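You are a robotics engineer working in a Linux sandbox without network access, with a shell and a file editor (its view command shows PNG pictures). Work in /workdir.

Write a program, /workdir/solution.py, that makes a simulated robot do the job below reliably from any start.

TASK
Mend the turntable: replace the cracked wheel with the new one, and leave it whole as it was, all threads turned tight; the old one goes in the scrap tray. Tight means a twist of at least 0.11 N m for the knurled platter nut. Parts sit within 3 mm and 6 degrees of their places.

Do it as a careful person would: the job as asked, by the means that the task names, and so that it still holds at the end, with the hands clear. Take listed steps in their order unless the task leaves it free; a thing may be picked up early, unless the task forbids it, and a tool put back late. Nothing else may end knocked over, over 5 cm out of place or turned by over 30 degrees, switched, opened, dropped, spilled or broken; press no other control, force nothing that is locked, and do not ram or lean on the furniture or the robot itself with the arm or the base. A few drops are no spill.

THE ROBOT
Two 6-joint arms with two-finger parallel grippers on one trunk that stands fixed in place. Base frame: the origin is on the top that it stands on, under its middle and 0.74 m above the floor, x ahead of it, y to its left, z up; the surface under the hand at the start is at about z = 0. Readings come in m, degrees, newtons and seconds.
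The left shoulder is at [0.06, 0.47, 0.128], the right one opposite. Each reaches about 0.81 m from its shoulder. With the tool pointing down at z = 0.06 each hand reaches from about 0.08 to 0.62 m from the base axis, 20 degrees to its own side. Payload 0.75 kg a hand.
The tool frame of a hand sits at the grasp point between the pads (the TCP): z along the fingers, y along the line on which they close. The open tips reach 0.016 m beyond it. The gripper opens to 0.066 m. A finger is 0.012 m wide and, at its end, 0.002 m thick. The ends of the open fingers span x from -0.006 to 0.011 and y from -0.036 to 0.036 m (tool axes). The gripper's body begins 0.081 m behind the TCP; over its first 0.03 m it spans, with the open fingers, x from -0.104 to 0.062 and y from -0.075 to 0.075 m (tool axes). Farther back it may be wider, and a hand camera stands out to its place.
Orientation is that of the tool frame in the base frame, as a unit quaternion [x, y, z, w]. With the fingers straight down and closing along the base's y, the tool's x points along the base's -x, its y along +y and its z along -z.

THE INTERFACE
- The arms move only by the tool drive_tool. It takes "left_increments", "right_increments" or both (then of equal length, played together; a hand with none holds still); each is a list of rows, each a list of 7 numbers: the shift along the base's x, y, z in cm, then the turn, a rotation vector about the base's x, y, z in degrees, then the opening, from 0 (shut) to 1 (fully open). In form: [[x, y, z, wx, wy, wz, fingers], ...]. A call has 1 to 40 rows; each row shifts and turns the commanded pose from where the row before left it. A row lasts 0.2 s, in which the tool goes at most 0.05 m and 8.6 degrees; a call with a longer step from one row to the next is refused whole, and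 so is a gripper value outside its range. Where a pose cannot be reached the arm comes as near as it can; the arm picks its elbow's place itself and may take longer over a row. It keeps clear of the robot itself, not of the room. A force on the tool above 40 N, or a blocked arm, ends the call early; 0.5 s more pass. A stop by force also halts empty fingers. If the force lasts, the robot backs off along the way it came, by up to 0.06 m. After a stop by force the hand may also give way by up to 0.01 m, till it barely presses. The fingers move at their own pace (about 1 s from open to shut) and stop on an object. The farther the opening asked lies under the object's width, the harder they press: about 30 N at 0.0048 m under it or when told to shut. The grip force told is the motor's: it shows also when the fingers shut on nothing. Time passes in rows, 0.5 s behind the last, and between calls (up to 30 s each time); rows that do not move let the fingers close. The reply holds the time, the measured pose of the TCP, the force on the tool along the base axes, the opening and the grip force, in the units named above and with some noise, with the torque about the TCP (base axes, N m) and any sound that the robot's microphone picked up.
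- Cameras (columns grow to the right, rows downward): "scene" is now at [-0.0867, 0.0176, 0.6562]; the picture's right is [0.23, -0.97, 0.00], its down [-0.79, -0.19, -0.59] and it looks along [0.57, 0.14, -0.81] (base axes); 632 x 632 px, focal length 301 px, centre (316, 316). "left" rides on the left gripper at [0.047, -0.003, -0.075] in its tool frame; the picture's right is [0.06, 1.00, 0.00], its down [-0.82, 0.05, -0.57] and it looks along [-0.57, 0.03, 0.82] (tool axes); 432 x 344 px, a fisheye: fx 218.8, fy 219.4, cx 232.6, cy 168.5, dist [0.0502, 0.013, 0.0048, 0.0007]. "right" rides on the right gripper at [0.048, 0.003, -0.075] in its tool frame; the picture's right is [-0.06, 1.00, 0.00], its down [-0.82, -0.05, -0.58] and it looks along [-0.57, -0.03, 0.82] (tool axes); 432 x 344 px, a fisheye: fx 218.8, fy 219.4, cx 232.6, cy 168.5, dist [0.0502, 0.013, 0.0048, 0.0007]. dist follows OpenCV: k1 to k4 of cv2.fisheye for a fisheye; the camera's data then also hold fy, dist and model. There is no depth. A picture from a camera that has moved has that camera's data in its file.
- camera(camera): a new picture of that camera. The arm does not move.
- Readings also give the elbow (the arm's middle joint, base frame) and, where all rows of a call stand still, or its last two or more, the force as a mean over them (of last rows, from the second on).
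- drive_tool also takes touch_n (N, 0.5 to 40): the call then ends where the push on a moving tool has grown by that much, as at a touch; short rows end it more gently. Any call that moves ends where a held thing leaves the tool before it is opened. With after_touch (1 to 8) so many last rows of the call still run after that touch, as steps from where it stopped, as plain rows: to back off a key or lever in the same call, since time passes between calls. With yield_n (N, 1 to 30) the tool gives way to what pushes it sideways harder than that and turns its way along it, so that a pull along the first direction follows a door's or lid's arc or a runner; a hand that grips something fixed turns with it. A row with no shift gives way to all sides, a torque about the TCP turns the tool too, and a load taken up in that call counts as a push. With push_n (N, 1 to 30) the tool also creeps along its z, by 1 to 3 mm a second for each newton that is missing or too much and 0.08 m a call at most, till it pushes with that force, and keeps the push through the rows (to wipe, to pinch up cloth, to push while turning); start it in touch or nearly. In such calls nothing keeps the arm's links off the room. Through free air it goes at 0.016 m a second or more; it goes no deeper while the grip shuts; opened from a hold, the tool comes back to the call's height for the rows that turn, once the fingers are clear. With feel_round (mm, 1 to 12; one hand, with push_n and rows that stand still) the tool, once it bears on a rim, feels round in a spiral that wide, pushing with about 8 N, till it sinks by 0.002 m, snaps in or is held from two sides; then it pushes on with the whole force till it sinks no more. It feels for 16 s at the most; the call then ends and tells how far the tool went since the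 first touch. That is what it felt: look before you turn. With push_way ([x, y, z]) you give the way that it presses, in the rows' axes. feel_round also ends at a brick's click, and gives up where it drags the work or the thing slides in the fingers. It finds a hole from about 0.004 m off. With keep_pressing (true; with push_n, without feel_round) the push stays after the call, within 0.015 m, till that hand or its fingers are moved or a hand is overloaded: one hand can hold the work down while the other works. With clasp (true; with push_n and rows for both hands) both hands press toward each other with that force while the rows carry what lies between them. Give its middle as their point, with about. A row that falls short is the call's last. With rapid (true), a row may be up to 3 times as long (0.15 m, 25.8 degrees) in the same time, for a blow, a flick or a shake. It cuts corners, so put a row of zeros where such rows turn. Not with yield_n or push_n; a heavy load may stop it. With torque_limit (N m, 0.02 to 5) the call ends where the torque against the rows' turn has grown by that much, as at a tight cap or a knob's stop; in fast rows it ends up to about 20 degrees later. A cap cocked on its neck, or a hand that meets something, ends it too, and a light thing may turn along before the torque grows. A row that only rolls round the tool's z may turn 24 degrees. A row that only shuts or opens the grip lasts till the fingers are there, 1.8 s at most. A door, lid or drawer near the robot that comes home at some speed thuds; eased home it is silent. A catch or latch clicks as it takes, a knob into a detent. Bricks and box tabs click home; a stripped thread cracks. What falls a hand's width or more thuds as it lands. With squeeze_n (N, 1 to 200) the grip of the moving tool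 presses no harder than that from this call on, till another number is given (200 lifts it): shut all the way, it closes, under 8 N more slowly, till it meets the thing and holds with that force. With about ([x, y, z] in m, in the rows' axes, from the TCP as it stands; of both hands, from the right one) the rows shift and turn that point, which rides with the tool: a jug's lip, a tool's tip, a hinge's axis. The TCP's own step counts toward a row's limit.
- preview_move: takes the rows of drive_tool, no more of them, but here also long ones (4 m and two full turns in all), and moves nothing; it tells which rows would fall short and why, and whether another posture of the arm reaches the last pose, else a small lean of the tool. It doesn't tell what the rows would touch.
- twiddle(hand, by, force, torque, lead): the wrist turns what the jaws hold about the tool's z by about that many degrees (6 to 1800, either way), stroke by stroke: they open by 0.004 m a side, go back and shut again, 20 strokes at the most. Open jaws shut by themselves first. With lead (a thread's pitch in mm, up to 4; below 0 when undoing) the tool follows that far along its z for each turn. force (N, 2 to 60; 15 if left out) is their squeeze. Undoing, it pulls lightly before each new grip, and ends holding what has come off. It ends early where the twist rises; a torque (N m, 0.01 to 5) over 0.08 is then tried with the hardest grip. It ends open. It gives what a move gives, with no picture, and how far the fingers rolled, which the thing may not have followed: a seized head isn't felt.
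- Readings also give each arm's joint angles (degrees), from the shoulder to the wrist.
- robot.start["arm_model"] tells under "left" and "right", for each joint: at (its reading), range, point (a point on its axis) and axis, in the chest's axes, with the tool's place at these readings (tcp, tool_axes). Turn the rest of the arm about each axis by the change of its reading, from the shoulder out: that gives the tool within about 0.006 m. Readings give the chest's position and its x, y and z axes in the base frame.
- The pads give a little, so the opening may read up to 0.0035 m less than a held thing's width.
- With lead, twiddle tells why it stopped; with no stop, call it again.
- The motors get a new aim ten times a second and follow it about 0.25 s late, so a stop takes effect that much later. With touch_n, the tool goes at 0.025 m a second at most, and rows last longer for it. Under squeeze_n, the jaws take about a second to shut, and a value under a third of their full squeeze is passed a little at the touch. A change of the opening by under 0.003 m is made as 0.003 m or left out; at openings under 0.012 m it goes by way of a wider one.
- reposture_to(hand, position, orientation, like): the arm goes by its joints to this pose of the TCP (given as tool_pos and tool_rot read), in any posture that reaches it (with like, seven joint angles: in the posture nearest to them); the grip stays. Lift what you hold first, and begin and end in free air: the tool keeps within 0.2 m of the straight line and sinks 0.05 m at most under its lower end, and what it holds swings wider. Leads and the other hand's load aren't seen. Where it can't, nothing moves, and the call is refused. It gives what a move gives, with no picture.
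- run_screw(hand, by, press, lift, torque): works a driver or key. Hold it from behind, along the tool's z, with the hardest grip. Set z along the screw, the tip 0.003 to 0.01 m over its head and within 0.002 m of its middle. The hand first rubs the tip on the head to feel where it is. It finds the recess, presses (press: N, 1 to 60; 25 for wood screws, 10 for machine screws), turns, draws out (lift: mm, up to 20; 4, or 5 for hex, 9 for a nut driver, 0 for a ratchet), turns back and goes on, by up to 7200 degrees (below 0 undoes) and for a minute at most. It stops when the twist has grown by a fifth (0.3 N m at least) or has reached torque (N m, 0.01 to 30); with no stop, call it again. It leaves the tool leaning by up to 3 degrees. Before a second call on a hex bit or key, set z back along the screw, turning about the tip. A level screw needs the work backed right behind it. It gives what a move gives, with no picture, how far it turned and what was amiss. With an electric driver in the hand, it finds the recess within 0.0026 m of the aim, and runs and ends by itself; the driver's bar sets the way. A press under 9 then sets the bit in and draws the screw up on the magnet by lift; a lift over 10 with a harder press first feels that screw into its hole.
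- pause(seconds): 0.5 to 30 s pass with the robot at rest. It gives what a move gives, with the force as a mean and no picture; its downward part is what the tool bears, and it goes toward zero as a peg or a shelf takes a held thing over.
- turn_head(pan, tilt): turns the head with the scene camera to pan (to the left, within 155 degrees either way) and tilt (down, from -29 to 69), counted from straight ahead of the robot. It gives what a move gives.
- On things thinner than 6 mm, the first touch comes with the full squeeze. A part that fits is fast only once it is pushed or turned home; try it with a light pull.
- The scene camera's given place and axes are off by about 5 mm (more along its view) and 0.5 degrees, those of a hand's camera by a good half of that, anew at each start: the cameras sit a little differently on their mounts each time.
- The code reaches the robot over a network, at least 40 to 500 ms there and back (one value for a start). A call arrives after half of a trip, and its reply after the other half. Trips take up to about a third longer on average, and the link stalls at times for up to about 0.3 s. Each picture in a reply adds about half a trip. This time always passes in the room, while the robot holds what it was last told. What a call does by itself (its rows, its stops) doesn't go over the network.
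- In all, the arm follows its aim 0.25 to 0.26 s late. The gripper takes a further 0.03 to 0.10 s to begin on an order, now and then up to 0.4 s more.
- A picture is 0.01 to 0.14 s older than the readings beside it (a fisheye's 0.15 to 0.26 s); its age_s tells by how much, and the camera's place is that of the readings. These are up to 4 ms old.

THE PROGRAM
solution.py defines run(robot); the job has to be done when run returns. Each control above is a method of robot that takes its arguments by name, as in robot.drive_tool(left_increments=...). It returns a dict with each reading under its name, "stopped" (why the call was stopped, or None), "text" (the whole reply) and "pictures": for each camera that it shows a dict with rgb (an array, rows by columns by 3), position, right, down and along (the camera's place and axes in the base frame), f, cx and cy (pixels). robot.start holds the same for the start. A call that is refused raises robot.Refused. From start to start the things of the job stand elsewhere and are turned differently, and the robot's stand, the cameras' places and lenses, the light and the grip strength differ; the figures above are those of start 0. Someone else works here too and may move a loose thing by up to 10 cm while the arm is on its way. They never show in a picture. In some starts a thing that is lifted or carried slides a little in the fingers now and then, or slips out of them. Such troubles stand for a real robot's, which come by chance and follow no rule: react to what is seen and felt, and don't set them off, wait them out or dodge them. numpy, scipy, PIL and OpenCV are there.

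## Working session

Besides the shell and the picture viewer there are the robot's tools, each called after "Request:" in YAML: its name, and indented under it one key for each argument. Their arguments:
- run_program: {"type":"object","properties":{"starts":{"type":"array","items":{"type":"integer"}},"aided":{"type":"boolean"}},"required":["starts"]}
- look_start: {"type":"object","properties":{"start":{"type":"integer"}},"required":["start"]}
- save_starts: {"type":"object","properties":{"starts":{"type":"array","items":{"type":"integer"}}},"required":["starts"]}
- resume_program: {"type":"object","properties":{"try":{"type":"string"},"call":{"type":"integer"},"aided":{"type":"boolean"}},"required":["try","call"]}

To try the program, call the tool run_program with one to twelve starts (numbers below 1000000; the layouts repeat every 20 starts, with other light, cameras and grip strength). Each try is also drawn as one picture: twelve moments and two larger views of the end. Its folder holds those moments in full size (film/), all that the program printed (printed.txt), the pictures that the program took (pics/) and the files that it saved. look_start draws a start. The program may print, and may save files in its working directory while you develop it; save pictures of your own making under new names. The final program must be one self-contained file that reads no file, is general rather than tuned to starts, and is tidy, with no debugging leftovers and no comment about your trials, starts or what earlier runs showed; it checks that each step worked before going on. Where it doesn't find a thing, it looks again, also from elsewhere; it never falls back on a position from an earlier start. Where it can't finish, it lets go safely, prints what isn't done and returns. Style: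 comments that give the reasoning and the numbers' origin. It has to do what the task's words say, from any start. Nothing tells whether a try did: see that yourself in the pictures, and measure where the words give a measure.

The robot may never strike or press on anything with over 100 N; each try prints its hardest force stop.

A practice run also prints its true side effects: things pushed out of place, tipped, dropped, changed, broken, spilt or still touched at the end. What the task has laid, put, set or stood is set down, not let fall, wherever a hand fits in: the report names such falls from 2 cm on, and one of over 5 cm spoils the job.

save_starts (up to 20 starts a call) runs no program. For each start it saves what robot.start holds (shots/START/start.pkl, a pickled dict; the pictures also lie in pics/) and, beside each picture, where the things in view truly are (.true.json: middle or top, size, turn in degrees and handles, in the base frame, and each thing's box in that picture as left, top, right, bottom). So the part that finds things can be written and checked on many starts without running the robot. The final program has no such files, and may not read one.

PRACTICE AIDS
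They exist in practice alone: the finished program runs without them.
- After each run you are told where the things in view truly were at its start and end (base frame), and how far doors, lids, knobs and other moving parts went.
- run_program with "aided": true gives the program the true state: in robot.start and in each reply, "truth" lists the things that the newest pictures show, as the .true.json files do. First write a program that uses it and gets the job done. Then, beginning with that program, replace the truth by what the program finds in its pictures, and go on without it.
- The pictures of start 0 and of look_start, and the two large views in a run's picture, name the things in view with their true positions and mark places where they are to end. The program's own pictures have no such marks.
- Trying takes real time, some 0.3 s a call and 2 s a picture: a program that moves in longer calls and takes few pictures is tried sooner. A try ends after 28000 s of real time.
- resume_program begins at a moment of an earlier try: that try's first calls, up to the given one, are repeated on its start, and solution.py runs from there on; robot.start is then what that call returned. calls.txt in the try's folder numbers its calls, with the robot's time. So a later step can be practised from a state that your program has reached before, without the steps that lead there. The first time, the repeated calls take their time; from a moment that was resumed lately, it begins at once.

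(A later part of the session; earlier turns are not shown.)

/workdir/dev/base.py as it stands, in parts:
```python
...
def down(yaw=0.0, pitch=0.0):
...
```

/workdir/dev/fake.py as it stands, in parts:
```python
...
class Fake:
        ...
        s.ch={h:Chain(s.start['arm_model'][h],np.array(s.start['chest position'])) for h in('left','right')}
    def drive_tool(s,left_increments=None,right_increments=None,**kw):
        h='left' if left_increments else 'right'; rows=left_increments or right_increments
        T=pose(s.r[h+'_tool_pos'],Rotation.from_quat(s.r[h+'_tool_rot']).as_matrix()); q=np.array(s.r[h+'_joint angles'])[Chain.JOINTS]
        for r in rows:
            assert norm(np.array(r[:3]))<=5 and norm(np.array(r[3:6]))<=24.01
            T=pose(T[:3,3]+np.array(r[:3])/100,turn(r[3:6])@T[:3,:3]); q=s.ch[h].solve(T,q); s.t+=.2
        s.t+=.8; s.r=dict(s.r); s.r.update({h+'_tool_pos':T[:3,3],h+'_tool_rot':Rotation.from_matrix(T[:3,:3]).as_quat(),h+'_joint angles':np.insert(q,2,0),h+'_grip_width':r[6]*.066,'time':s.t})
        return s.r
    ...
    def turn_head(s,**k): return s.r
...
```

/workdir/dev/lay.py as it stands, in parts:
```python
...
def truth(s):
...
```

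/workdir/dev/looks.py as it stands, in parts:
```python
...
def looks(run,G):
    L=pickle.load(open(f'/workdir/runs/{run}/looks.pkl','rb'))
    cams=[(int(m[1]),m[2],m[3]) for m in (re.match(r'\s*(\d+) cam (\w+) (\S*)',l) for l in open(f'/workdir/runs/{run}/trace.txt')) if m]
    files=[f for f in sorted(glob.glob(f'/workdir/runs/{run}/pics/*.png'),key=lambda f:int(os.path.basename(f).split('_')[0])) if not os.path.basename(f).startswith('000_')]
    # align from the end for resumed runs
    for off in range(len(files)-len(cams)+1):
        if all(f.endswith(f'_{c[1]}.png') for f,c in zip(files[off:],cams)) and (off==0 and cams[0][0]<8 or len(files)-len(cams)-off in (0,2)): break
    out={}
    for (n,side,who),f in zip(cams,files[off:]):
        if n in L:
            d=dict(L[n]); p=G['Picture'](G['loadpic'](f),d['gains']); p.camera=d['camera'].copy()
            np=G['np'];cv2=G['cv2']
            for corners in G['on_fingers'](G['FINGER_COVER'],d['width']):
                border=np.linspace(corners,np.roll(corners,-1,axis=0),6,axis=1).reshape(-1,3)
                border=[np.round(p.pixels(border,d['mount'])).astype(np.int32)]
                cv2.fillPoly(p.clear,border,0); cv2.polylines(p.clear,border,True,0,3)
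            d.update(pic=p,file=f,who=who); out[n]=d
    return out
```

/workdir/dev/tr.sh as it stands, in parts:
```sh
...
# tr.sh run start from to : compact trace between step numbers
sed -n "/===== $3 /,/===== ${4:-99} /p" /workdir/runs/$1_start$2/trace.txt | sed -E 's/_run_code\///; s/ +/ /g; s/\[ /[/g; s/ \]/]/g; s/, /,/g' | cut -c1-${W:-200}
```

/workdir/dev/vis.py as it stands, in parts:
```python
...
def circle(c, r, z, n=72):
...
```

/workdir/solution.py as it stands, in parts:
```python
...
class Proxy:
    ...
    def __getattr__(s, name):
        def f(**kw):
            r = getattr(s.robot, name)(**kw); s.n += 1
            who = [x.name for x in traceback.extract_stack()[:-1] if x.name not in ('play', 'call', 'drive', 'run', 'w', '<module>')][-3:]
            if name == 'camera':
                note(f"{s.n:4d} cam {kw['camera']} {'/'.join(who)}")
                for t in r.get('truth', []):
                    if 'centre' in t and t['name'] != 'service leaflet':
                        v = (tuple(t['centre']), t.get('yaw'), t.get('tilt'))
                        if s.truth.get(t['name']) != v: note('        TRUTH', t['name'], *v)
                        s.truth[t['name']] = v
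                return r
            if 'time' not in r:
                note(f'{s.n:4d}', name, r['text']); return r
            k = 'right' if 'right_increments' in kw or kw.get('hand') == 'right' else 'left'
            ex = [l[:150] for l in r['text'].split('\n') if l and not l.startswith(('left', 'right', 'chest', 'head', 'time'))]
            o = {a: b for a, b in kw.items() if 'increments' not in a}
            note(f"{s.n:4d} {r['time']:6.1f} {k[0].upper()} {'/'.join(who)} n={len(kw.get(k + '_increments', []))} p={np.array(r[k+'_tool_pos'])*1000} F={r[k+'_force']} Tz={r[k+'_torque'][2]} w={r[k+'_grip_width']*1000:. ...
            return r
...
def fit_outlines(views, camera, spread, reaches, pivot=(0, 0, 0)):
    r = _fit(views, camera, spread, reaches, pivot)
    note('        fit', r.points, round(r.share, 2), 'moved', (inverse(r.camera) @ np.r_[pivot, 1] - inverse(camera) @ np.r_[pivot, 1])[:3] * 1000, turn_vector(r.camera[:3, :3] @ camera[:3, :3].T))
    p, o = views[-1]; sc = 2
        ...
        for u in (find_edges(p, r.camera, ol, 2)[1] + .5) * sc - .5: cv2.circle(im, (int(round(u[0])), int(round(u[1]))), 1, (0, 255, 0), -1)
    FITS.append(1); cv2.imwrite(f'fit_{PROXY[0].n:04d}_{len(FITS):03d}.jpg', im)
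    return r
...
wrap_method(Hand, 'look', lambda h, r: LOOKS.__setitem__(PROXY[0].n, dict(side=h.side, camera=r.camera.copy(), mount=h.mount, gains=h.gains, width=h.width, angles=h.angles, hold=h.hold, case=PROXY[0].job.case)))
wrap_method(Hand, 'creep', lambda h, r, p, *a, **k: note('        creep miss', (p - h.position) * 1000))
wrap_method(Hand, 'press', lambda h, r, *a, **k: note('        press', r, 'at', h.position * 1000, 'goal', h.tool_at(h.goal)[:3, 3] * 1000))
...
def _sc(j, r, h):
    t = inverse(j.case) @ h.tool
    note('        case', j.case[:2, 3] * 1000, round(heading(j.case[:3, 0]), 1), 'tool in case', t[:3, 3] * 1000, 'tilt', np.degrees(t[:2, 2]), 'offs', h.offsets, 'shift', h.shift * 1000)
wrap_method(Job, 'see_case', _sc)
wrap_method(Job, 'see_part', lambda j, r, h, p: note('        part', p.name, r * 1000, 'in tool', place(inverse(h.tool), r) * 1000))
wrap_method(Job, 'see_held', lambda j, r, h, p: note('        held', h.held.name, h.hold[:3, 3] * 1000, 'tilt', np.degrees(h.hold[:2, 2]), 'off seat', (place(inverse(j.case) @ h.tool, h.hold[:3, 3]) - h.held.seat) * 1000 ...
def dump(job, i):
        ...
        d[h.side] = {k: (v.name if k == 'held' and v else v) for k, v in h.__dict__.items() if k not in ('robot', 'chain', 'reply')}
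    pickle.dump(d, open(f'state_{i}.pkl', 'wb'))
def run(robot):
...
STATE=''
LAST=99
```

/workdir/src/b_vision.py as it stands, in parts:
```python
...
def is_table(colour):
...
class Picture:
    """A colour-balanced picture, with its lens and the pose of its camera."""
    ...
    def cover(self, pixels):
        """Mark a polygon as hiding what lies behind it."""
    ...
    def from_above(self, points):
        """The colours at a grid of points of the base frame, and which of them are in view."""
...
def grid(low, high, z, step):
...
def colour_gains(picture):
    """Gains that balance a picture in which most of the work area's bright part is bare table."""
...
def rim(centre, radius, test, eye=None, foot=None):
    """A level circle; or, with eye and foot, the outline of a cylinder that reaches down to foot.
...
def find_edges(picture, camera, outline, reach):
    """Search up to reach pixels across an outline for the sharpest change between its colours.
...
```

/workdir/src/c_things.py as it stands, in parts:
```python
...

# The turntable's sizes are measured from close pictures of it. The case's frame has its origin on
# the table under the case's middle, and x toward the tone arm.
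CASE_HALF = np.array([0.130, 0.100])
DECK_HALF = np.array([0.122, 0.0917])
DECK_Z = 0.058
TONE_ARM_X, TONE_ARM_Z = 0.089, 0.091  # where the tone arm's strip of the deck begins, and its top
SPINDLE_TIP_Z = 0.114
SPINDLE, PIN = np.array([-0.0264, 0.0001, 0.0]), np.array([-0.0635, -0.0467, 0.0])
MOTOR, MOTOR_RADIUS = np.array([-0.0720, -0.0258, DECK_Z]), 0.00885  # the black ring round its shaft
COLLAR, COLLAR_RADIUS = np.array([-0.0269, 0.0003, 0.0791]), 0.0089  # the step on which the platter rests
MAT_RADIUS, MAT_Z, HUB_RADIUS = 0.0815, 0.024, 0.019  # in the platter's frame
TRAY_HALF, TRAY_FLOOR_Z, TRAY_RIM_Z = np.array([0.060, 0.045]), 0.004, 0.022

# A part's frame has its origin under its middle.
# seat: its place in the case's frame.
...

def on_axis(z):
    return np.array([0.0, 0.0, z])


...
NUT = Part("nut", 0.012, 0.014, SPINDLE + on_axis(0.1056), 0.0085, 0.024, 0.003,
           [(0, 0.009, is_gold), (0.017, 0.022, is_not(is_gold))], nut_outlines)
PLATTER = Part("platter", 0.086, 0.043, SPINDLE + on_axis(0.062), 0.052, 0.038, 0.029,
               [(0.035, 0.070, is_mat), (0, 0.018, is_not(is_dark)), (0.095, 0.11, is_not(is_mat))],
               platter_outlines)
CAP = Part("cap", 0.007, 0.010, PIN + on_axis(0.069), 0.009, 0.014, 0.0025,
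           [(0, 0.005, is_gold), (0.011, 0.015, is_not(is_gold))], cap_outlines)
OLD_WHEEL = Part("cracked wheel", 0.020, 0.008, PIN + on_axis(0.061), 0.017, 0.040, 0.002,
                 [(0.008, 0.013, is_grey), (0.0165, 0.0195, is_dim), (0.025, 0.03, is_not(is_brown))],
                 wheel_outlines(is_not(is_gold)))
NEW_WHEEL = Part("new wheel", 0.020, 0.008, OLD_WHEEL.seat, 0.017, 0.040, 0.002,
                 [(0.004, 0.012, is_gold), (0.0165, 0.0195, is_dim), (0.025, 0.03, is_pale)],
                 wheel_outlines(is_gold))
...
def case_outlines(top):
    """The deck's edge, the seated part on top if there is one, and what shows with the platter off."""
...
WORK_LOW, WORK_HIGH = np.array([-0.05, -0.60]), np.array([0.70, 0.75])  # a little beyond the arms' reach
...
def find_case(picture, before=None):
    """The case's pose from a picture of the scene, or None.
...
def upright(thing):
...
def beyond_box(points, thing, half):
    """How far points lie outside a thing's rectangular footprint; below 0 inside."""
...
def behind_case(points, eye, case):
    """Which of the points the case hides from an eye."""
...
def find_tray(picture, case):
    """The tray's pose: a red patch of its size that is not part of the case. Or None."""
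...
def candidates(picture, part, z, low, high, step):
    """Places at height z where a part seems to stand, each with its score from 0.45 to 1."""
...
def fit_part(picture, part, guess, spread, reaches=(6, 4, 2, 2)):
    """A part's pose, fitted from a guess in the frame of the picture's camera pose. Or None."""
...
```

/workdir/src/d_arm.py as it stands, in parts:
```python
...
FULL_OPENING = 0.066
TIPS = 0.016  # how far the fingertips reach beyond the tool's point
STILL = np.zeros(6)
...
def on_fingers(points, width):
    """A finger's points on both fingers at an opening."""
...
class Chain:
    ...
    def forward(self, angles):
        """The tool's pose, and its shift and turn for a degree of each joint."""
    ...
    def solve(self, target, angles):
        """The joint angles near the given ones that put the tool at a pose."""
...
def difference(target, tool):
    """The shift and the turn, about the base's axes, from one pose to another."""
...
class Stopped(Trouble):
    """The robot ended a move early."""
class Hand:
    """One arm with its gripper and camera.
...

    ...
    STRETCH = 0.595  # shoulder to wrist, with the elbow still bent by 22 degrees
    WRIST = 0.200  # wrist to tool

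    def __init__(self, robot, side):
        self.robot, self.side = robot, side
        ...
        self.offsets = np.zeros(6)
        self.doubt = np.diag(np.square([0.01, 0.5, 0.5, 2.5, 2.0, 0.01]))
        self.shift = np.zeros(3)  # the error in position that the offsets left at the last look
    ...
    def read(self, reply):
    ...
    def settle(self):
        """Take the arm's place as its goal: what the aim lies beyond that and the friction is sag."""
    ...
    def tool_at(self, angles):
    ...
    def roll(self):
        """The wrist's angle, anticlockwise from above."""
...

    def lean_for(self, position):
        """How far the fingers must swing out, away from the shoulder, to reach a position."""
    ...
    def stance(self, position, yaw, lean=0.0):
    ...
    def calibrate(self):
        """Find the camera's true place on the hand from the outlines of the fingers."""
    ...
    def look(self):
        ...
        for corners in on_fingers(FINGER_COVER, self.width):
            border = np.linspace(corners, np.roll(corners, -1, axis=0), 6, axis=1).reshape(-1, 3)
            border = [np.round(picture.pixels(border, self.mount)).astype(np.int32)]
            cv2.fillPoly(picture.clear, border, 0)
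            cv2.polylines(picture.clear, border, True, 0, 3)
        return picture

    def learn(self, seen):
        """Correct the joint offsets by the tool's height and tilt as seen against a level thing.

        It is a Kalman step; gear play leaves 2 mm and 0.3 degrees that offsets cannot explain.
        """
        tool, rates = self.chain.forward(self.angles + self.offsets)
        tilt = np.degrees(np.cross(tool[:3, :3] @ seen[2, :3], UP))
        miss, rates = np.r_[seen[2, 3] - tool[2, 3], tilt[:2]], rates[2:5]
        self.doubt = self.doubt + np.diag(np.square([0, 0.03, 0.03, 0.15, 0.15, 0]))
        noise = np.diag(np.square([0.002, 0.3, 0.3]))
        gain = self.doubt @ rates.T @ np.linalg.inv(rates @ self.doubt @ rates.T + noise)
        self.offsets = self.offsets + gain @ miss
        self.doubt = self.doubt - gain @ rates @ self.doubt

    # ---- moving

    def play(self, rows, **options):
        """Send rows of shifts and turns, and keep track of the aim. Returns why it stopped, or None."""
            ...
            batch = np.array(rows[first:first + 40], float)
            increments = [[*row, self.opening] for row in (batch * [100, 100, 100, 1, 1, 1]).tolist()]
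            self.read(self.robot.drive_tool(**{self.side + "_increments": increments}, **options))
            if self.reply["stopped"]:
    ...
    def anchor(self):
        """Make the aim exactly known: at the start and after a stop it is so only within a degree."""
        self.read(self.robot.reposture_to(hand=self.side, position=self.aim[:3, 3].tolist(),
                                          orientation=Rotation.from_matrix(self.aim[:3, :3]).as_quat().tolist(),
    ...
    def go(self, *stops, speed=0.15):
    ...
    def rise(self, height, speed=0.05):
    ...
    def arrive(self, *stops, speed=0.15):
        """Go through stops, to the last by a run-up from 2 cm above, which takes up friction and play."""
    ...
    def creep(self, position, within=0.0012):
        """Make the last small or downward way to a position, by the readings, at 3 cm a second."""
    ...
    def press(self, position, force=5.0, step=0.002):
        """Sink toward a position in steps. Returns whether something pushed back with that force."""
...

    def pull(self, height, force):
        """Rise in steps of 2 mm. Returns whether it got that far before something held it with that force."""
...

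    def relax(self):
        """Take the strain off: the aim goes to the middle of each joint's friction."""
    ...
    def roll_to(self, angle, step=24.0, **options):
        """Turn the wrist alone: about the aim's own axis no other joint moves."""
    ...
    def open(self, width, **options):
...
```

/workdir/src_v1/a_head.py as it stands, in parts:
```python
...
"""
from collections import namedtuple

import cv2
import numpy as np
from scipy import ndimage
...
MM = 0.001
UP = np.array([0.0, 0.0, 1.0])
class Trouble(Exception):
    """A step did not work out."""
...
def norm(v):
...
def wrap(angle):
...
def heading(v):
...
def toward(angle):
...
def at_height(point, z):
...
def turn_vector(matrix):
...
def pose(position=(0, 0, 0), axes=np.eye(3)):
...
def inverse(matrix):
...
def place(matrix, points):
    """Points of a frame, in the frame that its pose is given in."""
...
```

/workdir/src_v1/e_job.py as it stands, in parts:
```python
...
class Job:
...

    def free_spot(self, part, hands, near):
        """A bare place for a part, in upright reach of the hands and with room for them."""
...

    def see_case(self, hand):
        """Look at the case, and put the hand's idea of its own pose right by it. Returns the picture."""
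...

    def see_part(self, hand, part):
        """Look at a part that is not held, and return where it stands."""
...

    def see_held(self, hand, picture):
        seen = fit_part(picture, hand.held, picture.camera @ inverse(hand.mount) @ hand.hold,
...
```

View /workdir/pics/m.png

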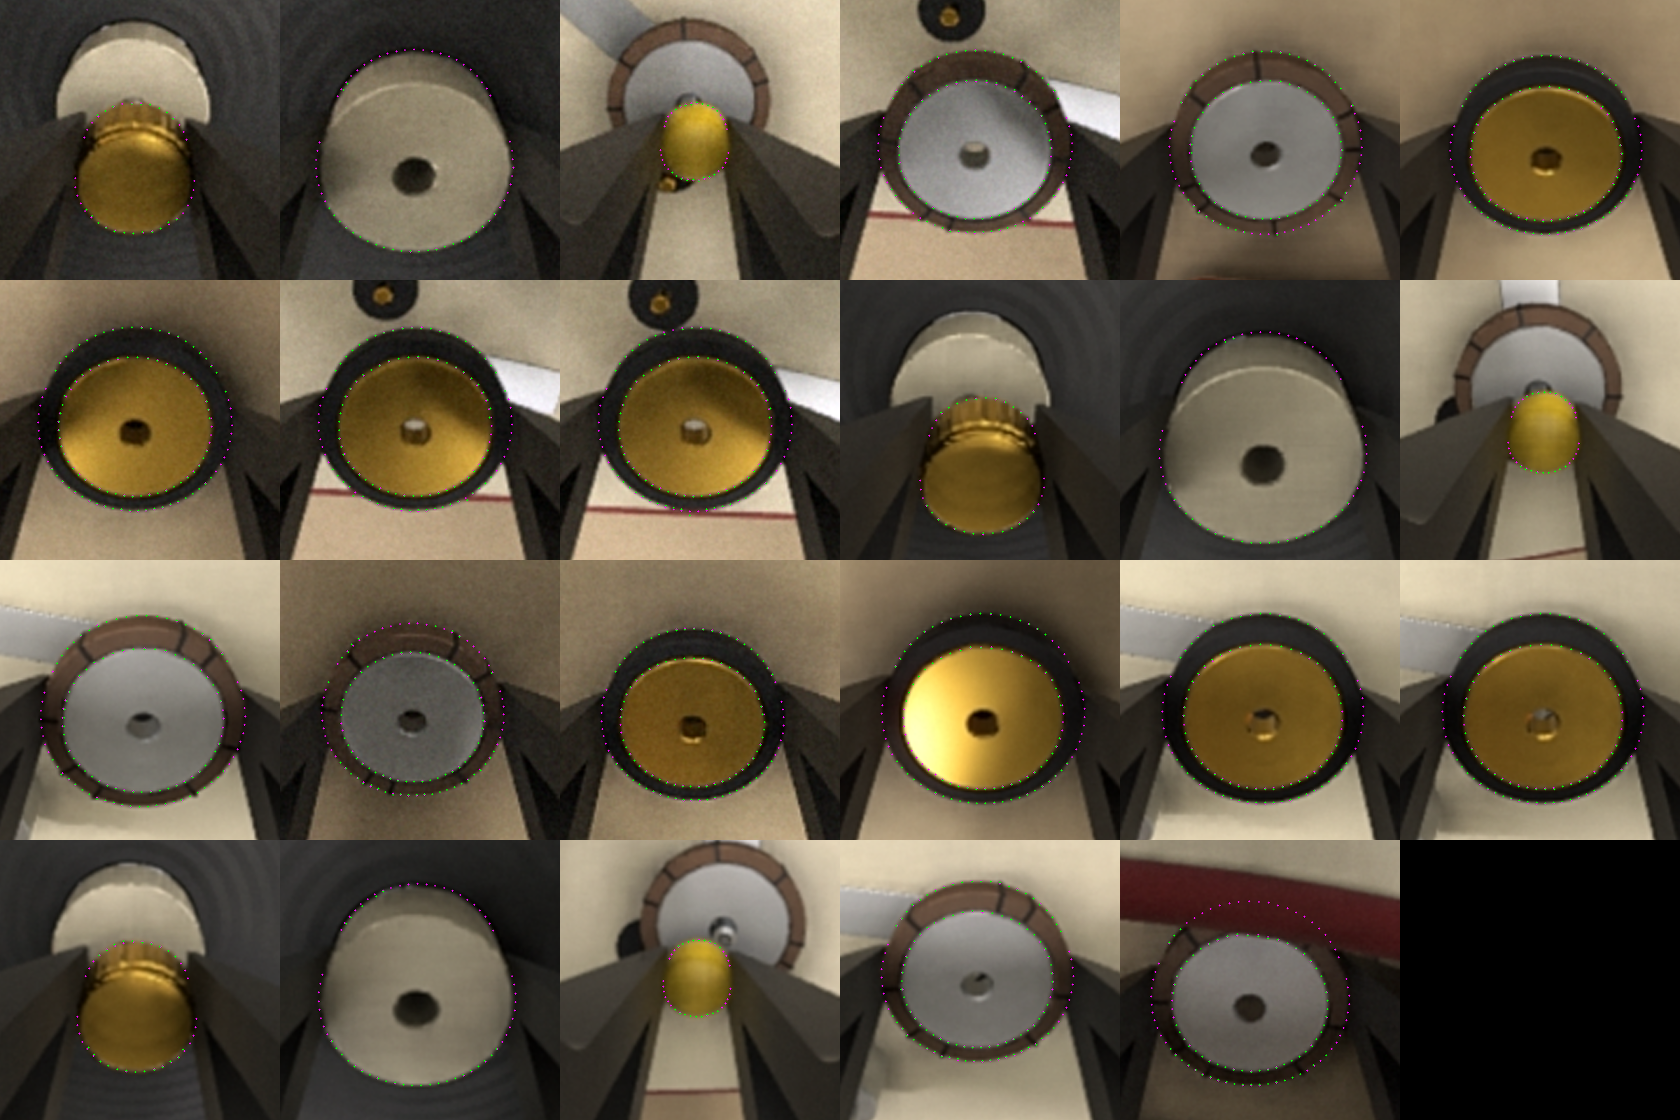

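```bash
cd /workdir && python3 - <<'E'
p='src/c_things.py'; s=open(p).read()
a=s.index("# A part's frame has its origin"); b=s.index("def on_axis")
s=s[:a]+'''
@dataclass(eq=False)
class Part:
    """One of the round parts. Its frame has its origin under its middle."""

    name: str
    radius: float
    height: float
    seat: np.ndarray  # its place in the case's frame
    depth: float  # how far it slides down its pin to get there
    width: float  # what the fingers span on it
    tips: float  # how far above its underside the fingertips take it
    bands: list  # rings of colour seen from above: inner radius, outer radius and test
    outlines: object  # gives its edges for a position of the eye


'''+s[b:]
open(p,'w').write(s)
p='src/a_head.py'; s=open(p).read()
s=s.replace("from collections import namedtuple\n","from collections import namedtuple\nfrom copy import deepcopy\nfrom dataclasses import dataclass\n")
open(p,'w').write(s)

p='src/d_arm.py'; s=open(p).read()
s=s.replace("np.square([0.01, 0.5, 0.5, 2.5, 2.0, 0.01])","np.square([0.01, 0.5, 0.5, 2.5, 2.0, 2.5])")
a=s.index("            border = np.linspace(corners"); b=s.index("    # ---- moving")
s=s[:a]+'''            border = np.linspace(corners, np.roll(corners, -1, axis=0), 6, axis=1).reshape(-1, 3)
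            picture.cover(picture.pixels(border, self.mount))
        return picture

    def learn(self, seen):
        """Correct the joint offsets by the tool's height and axes as seen against the case.

        It is a Kalman step. Gear play leaves 2 mm and 0.3 degrees of tilt that offsets cannot
        explain, and the case's heading is known within a degree.
        """
        tool, rates = self.chain.forward(self.angles + self.offsets)
        miss, rates = difference(seen, tool)[2:], rates[2:]
        self.doubt = self.doubt + np.diag(np.square([0, 0.03, 0.03, 0.15, 0.15, 0.5]))
        noise = np.diag(np.square([0.002, 0.3, 0.3, 1.0]))
        gain = self.doubt @ rates.T @ np.linalg.inv(rates @ self.doubt @ rates.T + noise)
        self.offsets = self.offsets + gain @ miss
        self.doubt = self.doubt - gain @ rates @ self.doubt

'''+s[b:]
a=s.index("    def pull(self"); b=s.index("    def relax(self")
s=s[:a]+'''    def strain(self, force):
        """Bring the force's reading up to 8 N nearer to a push straight down (below 0: a pull).

        The arm is far stiffer along its length than across, so each joint is given its share of the torque.
        """
        missing, before = force * UP - self.force, self.angles
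        missing *= min(0.7, 8 / norm(missing))
        torques = -missing @ np.degrees(self.chain.forward(before)[1][:3])
        aim = self.chain.forward(self.chain.solve(self.aim, before) + torques / self.STIFFNESS)[0]
        stopped = self.play([difference(aim, self.aim) / 2] * 2 + [STILL] * 2)
        if stopped:
            raise Stopped(stopped)
        self.way = np.where(abs(self.angles - before) > 0.15, np.sign(self.angles - before), self.way)

    def bear_down(self, force):
        """Press down with a force; the friction adds 4 N to its reading."""
        for _ in range(10):
            if self.force[2] > force + 4:
                return
            self.strain(force + 6)
        raise Trouble(f"the {self.side} hand finds nothing to press on")

    def pull(self, force):
        """Pull up with a force at most. Returns whether the hand came free; it then rises 12 mm."""
        start = self.position
        for _ in range(12):
            self.strain(-force - 7)
            if self.position[2] > start[2] + 0.005:
                self.settle()
                self.go((start + 0.012 * UP, self.yaw, self.lean), speed=0.03)
                return True
            if self.force[2] < -force - 5:  # going up, the friction reads as 5 N
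                break
        self.relax()
        return False

'''+s[b:]
s=s.replace('''    def lean_for(self, position):''','''    def reach(self, position):
        return norm((position - self.shoulder)[..., :2])

    def lean_for(self, position):''')
s=s.replace("    WRIST = 0.200  # wrist to tool\n","    WRIST = 0.200  # wrist to tool\n    EASY_REACH = 0.56  # with the fingers straight down and the arm not yet near its full stretch\n")
s=s.replace('''        self.read(self.robot.drive_tool(''','''        self.read(self.robot.drive_tool(''')
open(p,'w').write(s)
E
git init -q . 2>/dev/null; rm src/e_job.py; cat > src/e_bench.py <<'E'


# ---------------------------------------------------------------------------------- what is where

MAP_STEP = 0.005
# The hand's bulk from the robot's description, in tool axes: the camera, the corners of the rail,
# and the box on the far side, which grows wider farther back.
HAND_BODY = MM * np.array([(62, 0, -68), (30, 75, -81), (30, -75, -81), (-30, 75, -81), (-30, -75, -81),
                           (-104, 25, -85), (-104, -25, -85), (-135, 25, -130), (-135, -25, -130)])
FINGER_FLANK = MM * np.array([(-3, 2, 16), (8, 2, 16), (15, 19, -23), (-17, 19, -23), (24, 40, -50), (-26, 40, -50)])
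ROOM = 0.016  # the fingers open by this much more than a part is wide


class Bench:
    """The case, the tray and the parts on the table, and the room between them."""

    def __init__(self, picture, case):
        """Map the bare table and what stands tall, from a picture of the scene."""
        self.case, self.tray = case, find_tray(picture, case)
        self.seated = [OLD_WHEEL, CAP, PLATTER, NUT]
        self.loose = {}  # where the parts stand that are neither seated, held nor lost
        points = grid(WORK_LOW, WORK_HIGH, 0.0, MAP_STEP)
        colours, seen = picture.from_above(points)
        taken = ndimage.binary_opening(~(is_table(colours) & seen), np.ones((2, 2)))
        hidden = behind_case(points, picture.camera[:3, 3], case)
        self.bare = ndimage.distance_transform_edt(np.pad(~(taken | hidden), 1))[1:-1, 1:-1] * MAP_STEP
        if self.tray is not None:
            taken &= beyond_box(points, self.tray, TRAY_HALF) > 0.03
        # What the case hides is taken to be like the nearest place in view.
        taken = taken[tuple(ndimage.distance_transform_edt(hidden, return_indices=True)[1])]
        taken = ndimage.binary_closing(taken, iterations=2)
        # Whatever else is wider than a wheel is the leaflet, the robot or the table's end.
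        tall = ndimage.binary_opening(taken, np.ones((11, 11))) & (beyond_box(points, case, CASE_HALF) > 0.02)
        self.tall = ndimage.distance_transform_edt(~tall) * MAP_STEP

    @staticmethod
    def on_map(values, points):
        cells = (np.atleast_2d(points)[..., :2] - WORK_LOW) / MAP_STEP
        return ndimage.map_coordinates(values, np.moveaxis(cells, -1, 0), order=1, mode="nearest")

    def seat(self, part):
        return place(self.case, part.seat)

    def spot(self, part):
        """Where a part stands, or None."""
        return self.seat(part) if part in self.seated else self.loose.get(part)

    def forget(self, part):
        self.loose.pop(part, None)
        self.seated = [other for other in self.seated if other is not part]

    def level(self, point, part):
        """The height of what would carry a part at a point."""
        platter = self.spot(PLATTER)
        if part is not PLATTER and platter is not None and norm((point - platter)[:2]) < PLATTER.radius:
            return platter[2] + MAT_Z
        if beyond_box(point, self.case, CASE_HALF) < 0:
            return DECK_Z
        return TRAY_FLOOR_Z if self.tray is not None and beyond_box(point, self.tray, TRAY_HALF) < 0 else 0.0

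    def hints(self, picture, part, low, high, step):
        """Places on the table, the deck or the platter where a picture seems to show a part, with their scores."""
        platter, eye, found = self.spot(PLATTER), picture.camera[:3, 3], []
        for z in [0.0, DECK_Z] + ([] if platter is None else [platter[2] + MAT_Z]):
            for spot, score in candidates(picture, part, z, low, high, step):
                level = self.level(spot, part)
                # The leaflet has drawings of the parts.
                if abs(level - z) < 0.005 and self.on_map(self.tall, spot)[0] > 0.01 and (
                        z > 0 or not behind_case(spot + 0.02 * UP, eye, self.case)):
                    found.append((at_height(spot, level), score))
        return found

    def obstacles(self, points, but=None):
        """For each low thing on the table, the points' level distance from it and its top's height."""
        strip = (CASE_HALF[0] - 0.015 - TONE_ARM_X) / 2
        tone_arm = self.case @ pose([TONE_ARM_X + strip, 0, 0])
        things = [(beyond_box(points, self.case, CASE_HALF), DECK_Z),
                  (beyond_box(points, tone_arm, [strip, DECK_HALF[1]]), TONE_ARM_Z)]
        posts = [(self.seat(PLATTER), 0.005, SPINDLE_TIP_Z), (self.seat(PLATTER), COLLAR_RADIUS, COLLAR[2]),
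                 (place(self.case, MOTOR), 0.003, CAP.seat[2])]
        if self.tray is not None:
            things.append((abs(beyond_box(points, self.tray, TRAY_HALF)), TRAY_RIM_Z))
        for part in (NUT, PLATTER, CAP, OLD_WHEEL, NEW_WHEEL):
            spot = self.spot(part)
            if spot is not None and part is not but:
                posts += [(spot, part.width / 2, spot[2] + part.height),
                          (spot, part.radius, spot[2] + min(part.height, MAT_Z))]
        return things + [(norm((points - spot)[..., :2]) - radius, top) for spot, radius, top in posts]

    def free_spot(self, part, hands, near):
        """A bare place on the table or the deck for a part, in easy reach of the hands and with room for them."""
        points = grid(WORK_LOW, WORK_HIGH, 0.0, MAP_STEP)
        on_deck = beyond_box(points, self.case, DECK_HALF) < -part.radius - 0.015
        points[on_deck, 2] = DECK_Z
        lack = np.maximum(part.radius + 0.02 - self.bare, part.radius + 0.09 - self.tall)
        lack[on_deck] = 0.08 - norm((points - self.seat(CAP))[on_deck, :2])  # the work at the pin needs room
        for distance, top in self.obstacles(points, but=part):
            # The fingers widen by about half of their height.
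            need = part.radius + 0.025 + 0.5 * (top - points[..., 2])
            lack = np.maximum(lack, np.where(top > points[..., 2], need - distance, 0))
        if self.tray is not None:
            lack[beyond_box(points, self.tray, TRAY_HALF) < 0] = 1
        cost = norm((points - near)[..., :2]) + 10 * np.maximum(lack, 0)
        cost += 3 * np.maximum(0.14 - points[..., 0], 0)  # what slips near the table's edge may roll off
        for hand in hands:
            reach = hand.reach(points)
            cost += np.interp(reach, [0, 0.24, 0.50, hand.EASY_REACH - 0.01, 1], [2.4, 0, 0, 0.1, 5])
        return points.reshape(-1, 3)[cost.argmin()]

    def best_yaw(self, hand, part, position):
        """The yaw that leaves the hand most room round a part, with the wrist rolled least."""
        bulk = np.concatenate([HAND_BODY] + on_fingers(FINGER_FLANK, part.width + ROOM))
        lean = hand.lean_for(position)

        def merit(roll):
            points = place(hand.stance(position, hand.azimuth(position) + roll), bulk)
            gaps = [np.maximum(distance, points[:, 2] - top) for distance, top in self.obstacles(points, but=part)
                    if top > position[2] - TIPS]
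            # The leaflet leans back by a third of its height; its foot is mapped within 2 cm.
            gap = np.min(gaps + [self.on_map(self.tall, points) + np.minimum(points[:, 2] / 3 - 0.04, 0)])
            uneven = part.width * np.sin(np.radians(lean)) * abs(np.sin(np.radians(roll)))
            return min(gap, 0.02) - 2 * uneven - abs(roll) * 2e-5

        return hand.azimuth(position) + max(range(-150, 151, 10), key=merit)
E
cat > src/f_job.py <<'E'


# ----------------------------------------------------------------------------------------- the job

# The hand as a body of revolution: radius, and height above the fingertips.
HAND_PROFILE = [(0.045, 0.0), (0.065, 0.035), (0.085, 0.065), (0.12, 0.082)]
STROKE = 162  # the wrist's roll to either side; its end stops are at 175
PITCH = 0.001  # of the nut's thread
# From over these points a hand's camera covers all that the arms can reach.
LOOKOUTS = [np.array([x, y, 0.0]) for y in (0.05, 0.30, 0.55, -0.20, -0.45) for x in (0.15, 0.32)]


class Job:
    def __init__(self, robot):
        self.robot = robot
        self.left, self.right = self.hands = Hand(robot, "left"), Hand(robot, "right")
        self.gains = self.bench = None

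    def other(self, hand):
        return self.right if hand is self.left else self.left

    def nearer(self, spot):
        return min(self.hands, key=lambda hand: hand.reach(spot))

    def hand_for(self, spot, wanted):
        return wanted if wanted.reach(spot) < wanted.EASY_REACH else self.nearer(spot)

    # ---- moving about

    def travel(self, hand, position, yaw):
        """Go to a pose, passing 2 cm over whatever lies on the way."""
        here, stops = hand.position, []
        if norm((position - here)[:2]) > 0.02 or abs(wrap(yaw - hand.yaw)) > 10:
            profile = HAND_PROFILE + ([(hand.held.radius + 0.02, -hand.held.tips)] if hand.held else [])
            tops = [top - above for distance, top in self.bench.obstacles(np.linspace(here, position, 60))
                    for radius, above in profile if distance.min() < radius]
            z = max(max(tops, default=0.0) + TIPS + 0.02, position[2] + 0.02)
            if here[2] < z - 0.003:
                stops.append((at_height(here, z), hand.yaw, hand.lean))
            if z > position[2] + 0.025:
                stops.append((at_height(position, z), yaw, 0.0))
        hand.arrive(*stops, (position, yaw, 0.0), speed=0.10 if hand.held else 0.18)

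    def withdraw(self, hand):
        """Lift a hand and take it to the side, ahead of its shoulder."""
        rest = hand.shoulder + [0.25, 0.0, 0.10]
        if norm(hand.position - rest) > 0.03:
            lift = [(at_height(hand.position, 0.18), hand.yaw, hand.lean)] if hand.position[2] < 0.17 else []
            hand.go(*lift, (rest, 0.0, 0.0), speed=0.2)

    def overlook(self, spot):
        """Bring the nearer empty hand to where its camera has a spot in full view, and return that hand."""
        hand = min(self.hands, key=lambda hand: (hand.held is not None, hand.reach(spot)))
        self.withdraw(self.other(hand))
        if hand.held is None:
            hand.open(FULL_OPENING)
        out = toward(hand.azimuth(spot))
        position = at_height(hand.shoulder + np.clip(hand.reach(spot) - 0.04, 0.2, 0.54) * out, 0.19)
        self.travel(hand, position, self.bench.best_yaw(hand, NEW_WHEEL, position))
        return hand

    # ---- looking

    def overview(self):
        """A picture of the scene with the arms out of the way."""
        for hand in self.hands:
            self.withdraw(hand)
        data = self.robot.camera(camera="scene")["pictures"]["scene"]
        if self.gains is None:
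            self.gains = colour_gains(Picture(data))
        return Picture(data, self.gains)

    def see_case(self, hand):
        """Look at the case, and put the hand's idea of its own pose right by it. Returns the picture."""
        bench, picture = self.bench, hand.look()
        past_held = deepcopy(picture)
        if hand.held:
            body = [rim(on_axis(z), hand.held.radius + 0.002, None).points for z in (0, hand.held.height)]
            pixels = picture.pixels(place(hand.hold, np.concatenate(body)), hand.mount)
            past_held.cover(cv2.convexHull(pixels.astype(np.float32)))
        camera = inverse(bench.case) @ picture.camera
        top = next((part for part in (PLATTER, OLD_WHEEL, NEW_WHEEL) if part in bench.seated), None)
        tilt = 0.7 + np.sqrt(hand.doubt[3, 3])
        # A narrow search is not led astray by other edges; a wide one bridges the arm's first errors.
        fit = max((fit_outlines([(past_held, case_outlines(top))], camera, (0.008,) * 3 + (tilt, tilt, 3),
                                reaches, camera[:3, 3]) for reaches in ((8, 5, 3, 2), (32, 20, 12, 7, 4, 2))),
                  key=lambda fit: fit.points)
        if fit.points < 45 or fit.share < 0.3:
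            raise Trouble("the turntable is not where it was")
        seen = bench.case @ fit.camera @ inverse(hand.mount)
        hand.learn(seen)
        # Arm and scene camera agree within 2 cm; anything beyond that is the case's own move.
        shift = hand.shift + seen[:3, 3] - hand.position
        hand.shift = at_height(np.clip(shift, -0.02, 0.02), shift[2])
        bench.case[:3, 3] += hand.shift - shift
        picture.camera = bench.case @ fit.camera
        return picture

    def see_part(self, hand, part, spot):
        """Look for a part that is not held, at a spot or within 20 cm of it. Returns where it stands, or None."""
        bench = self.bench
        picture = self.see_case(hand) if spot[2] >= DECK_Z else hand.look()
        if part in bench.seated:
            return bench.spot(part)
        bench.forget(part)
        hints = bench.hints(picture, part, spot - 0.2, spot + 0.2, 0.004 if part is PLATTER else 0.0015)
        for guess, _ in sorted(hints, key=lambda hint: norm(hint[0] - spot)):
            doubt = 0.0003 if spot[2] >= DECK_Z else 0.004
            seen = fit_part(picture, part, pose(guess), (0.005, 0.005, doubt, 1, 1, 0.01), (10, 6, 4, 2, 2))
            if seen is not None:
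                hand.shift[2] += guess[2] - seen[2, 3]  # the part's size in the picture gives the hand's height
                bench.loose[part] = at_height(seen[:3, 3], guess[2])
                break
        return bench.spot(part)

    def see_held(self, hand, picture):
        """Measure how the part lies in the fingers: it may have slid."""
        seen = fit_part(picture, hand.held, picture.camera @ inverse(hand.mount) @ hand.hold,
                        (0.002, 0.001, 0.002, 1, 1, 0.01), (12, 7, 4, 2, 2))
        if seen is None:
            raise Trouble(f"the {hand.held.name} is not as it was in the fingers")
        hand.hold = hand.mount @ inverse(picture.camera) @ seen

    def see_tray(self, hand):
        picture = hand.look()
        fit = fit_outlines([(picture, tray_outlines)], inverse(self.bench.tray) @ picture.camera,
                           (0.015, 0.015, 0.002, 0.5, 0.5, 6), (36, 20, 10, 5, 2))
        if fit.points < 35:
            self.bench.tray = None
            raise Trouble("the tray is not where it was")
        self.bench.tray = upright(picture.camera @ inverse(fit.camera))

    def scene_hints(self, picture, part):
        """The places where a picture of the scene may show a part, the likeliest first."""
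        hints = self.bench.hints(picture, part, WORK_LOW, WORK_HIGH, 0.004 if part is PLATTER else 0.002)
        return [spot for spot, _ in sorted(hints, key=lambda hint: -hint[1])]

    def locate(self, part):
        """Where a part stands. A lost one is sought where the scene camera hints at it, then everywhere."""
        if self.bench.spot(part) is None:
            for spot in self.scene_hints(self.overview(), part)[:3] + LOOKOUTS:
                if self.see_part(self.overlook(spot), part, at_height(spot, 0)) is not None:
                    break
            else:
                raise Trouble(f"the {part.name} is nowhere in sight")
        return self.bench.spot(part)

    def locate_tray(self):
        bench, lookouts = self.bench, iter(LOOKOUTS)
        if bench.tray is None:
            bench.tray = find_tray(self.overview(), bench.case)
        while bench.tray is None:
            spot = next(lookouts, None)
            if spot is None:
                raise Trouble("the tray is nowhere in sight")
            bench.tray = find_tray(self.overlook(spot).look(), bench.case)
        return bench.tray[:3, 3]

    # ---- handling

    def grip_point(self, part, spot, yaw):
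        """The tool's position for taking a part: 2 mm aside puts it on the middle of the pads.

        The nut is turned, so it has to be on the wrist's axis.
        """
        return spot + (part.tips + TIPS) * UP + (0.0 if part is NUT else 0.002) * toward(yaw)

    def seat_yaw(self, part):
        """At the pin the fingers keep clear of the motor's shaft, and the camera has motor and spindle in view."""
        azimuth = self.left.azimuth(self.bench.seat(part))
        if part in (NUT, PLATTER):
            return azimuth
        return azimuth + np.clip(wrap(heading(-self.bench.case[:3, 1]) - azimuth), -STROKE, STROKE)

    def reach_round(self, hand, part, yaw=None):
        """Bring the open fingers round a part, looking as they come nearer. Returns where it stands."""
        def see():
            seen = self.see_part(hand, part, spot)
            if seen is None or (hand.lean_for(seen) > 8 and self.nearer(seen) is not hand):
                raise Trouble(f"the {part.name} is not where it was")
            return seen

        hand.open(part.width + ROOM)
        over = (part.height - part.tips + 0.012) * UP
        spot, free_yaw = self.bench.spot(part), yaw is None
        for look in range(7):
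            if free_yaw and (look == 0 or norm((spot - hand.position)[:2]) > 0.02):
                yaw = self.bench.best_yaw(hand, part, self.grip_point(part, spot, 0))
            self.travel(hand, self.grip_point(part, spot, yaw) + over + (0.015 * UP if look == 0 else 0), yaw)
            spot = see()
            aim = self.grip_point(part, spot, yaw)
            tilt = norm(turn_vector(hand.tool[:3, :3] @ hand.stance(aim, yaw)[:3, :3].T)[:2])
            if norm((aim - hand.position)[:2]) < 0.003 and tilt < 1 + 0.5 * look:
                break
        hand.creep(aim + 0.004 * UP)
        spot = see()
        if norm((self.grip_point(part, spot, yaw) - hand.position)[:2]) > 0.007:
            raise Trouble(f"the {part.name} is not between the fingers")
        hand.creep(self.grip_point(part, spot, yaw), within=0.0008)
        return spot

    def grip(self, hand, part, spot, squeeze=200):
        hand.open(0, squeeze_n=squeeze)
        if abs(hand.width - part.width + 0.0015) > 0.003:  # the pads give by 0 to 3.5 mm
            raise Trouble(f"the fingers missed the {part.name}")
        hand.held, hand.hold = part, inverse(hand.tool) @ pose(spot)
        hand.hold[1, 3] = 0.0  # the fingers centre it

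    def lifted(self, hand):
        """Note that a part has left its place, and see that it is in the fingers."""
        self.bench.forget(hand.held)
        self.see_held(hand, hand.look())

    def take(self, hand, part):
        self.withdraw(self.other(hand))
        seated = part in self.bench.seated
        self.grip(hand, part, self.reach_round(hand, part, self.seat_yaw(part) if seated else None))
        self.bench.forget(part)
        hand.rise(0.012 + part.depth * seated)
        self.lifted(hand)

    def fetch(self, hand, part):
        """Get a part squarely into a hand. If it is too far or lies askew, it is set down and taken anew."""
        if all(h.held is not part for h in self.hands):
            self.take(self.hand_for(self.locate(part), hand), part)
        holder = hand if hand.held is part else self.other(hand)
        if holder is not hand or hand.hold[2, 2] > -np.cos(np.radians(4)):
            near = at_height(self.left.shoulder + self.right.shoulder, 0) / 2 + [0.2, 0, 0]
            self.set_down(holder, self.bench.free_spot(part, {hand, holder}, near if holder is not hand else hand.position))
            self.take(hand, part)

    def over(self, hand, spot, yaw):
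        """The tool's position that puts the held part on a spot."""
        near = abs(wrap(yaw - hand.yaw)) < 5 and norm((spot - hand.position)[:2]) < 0.02
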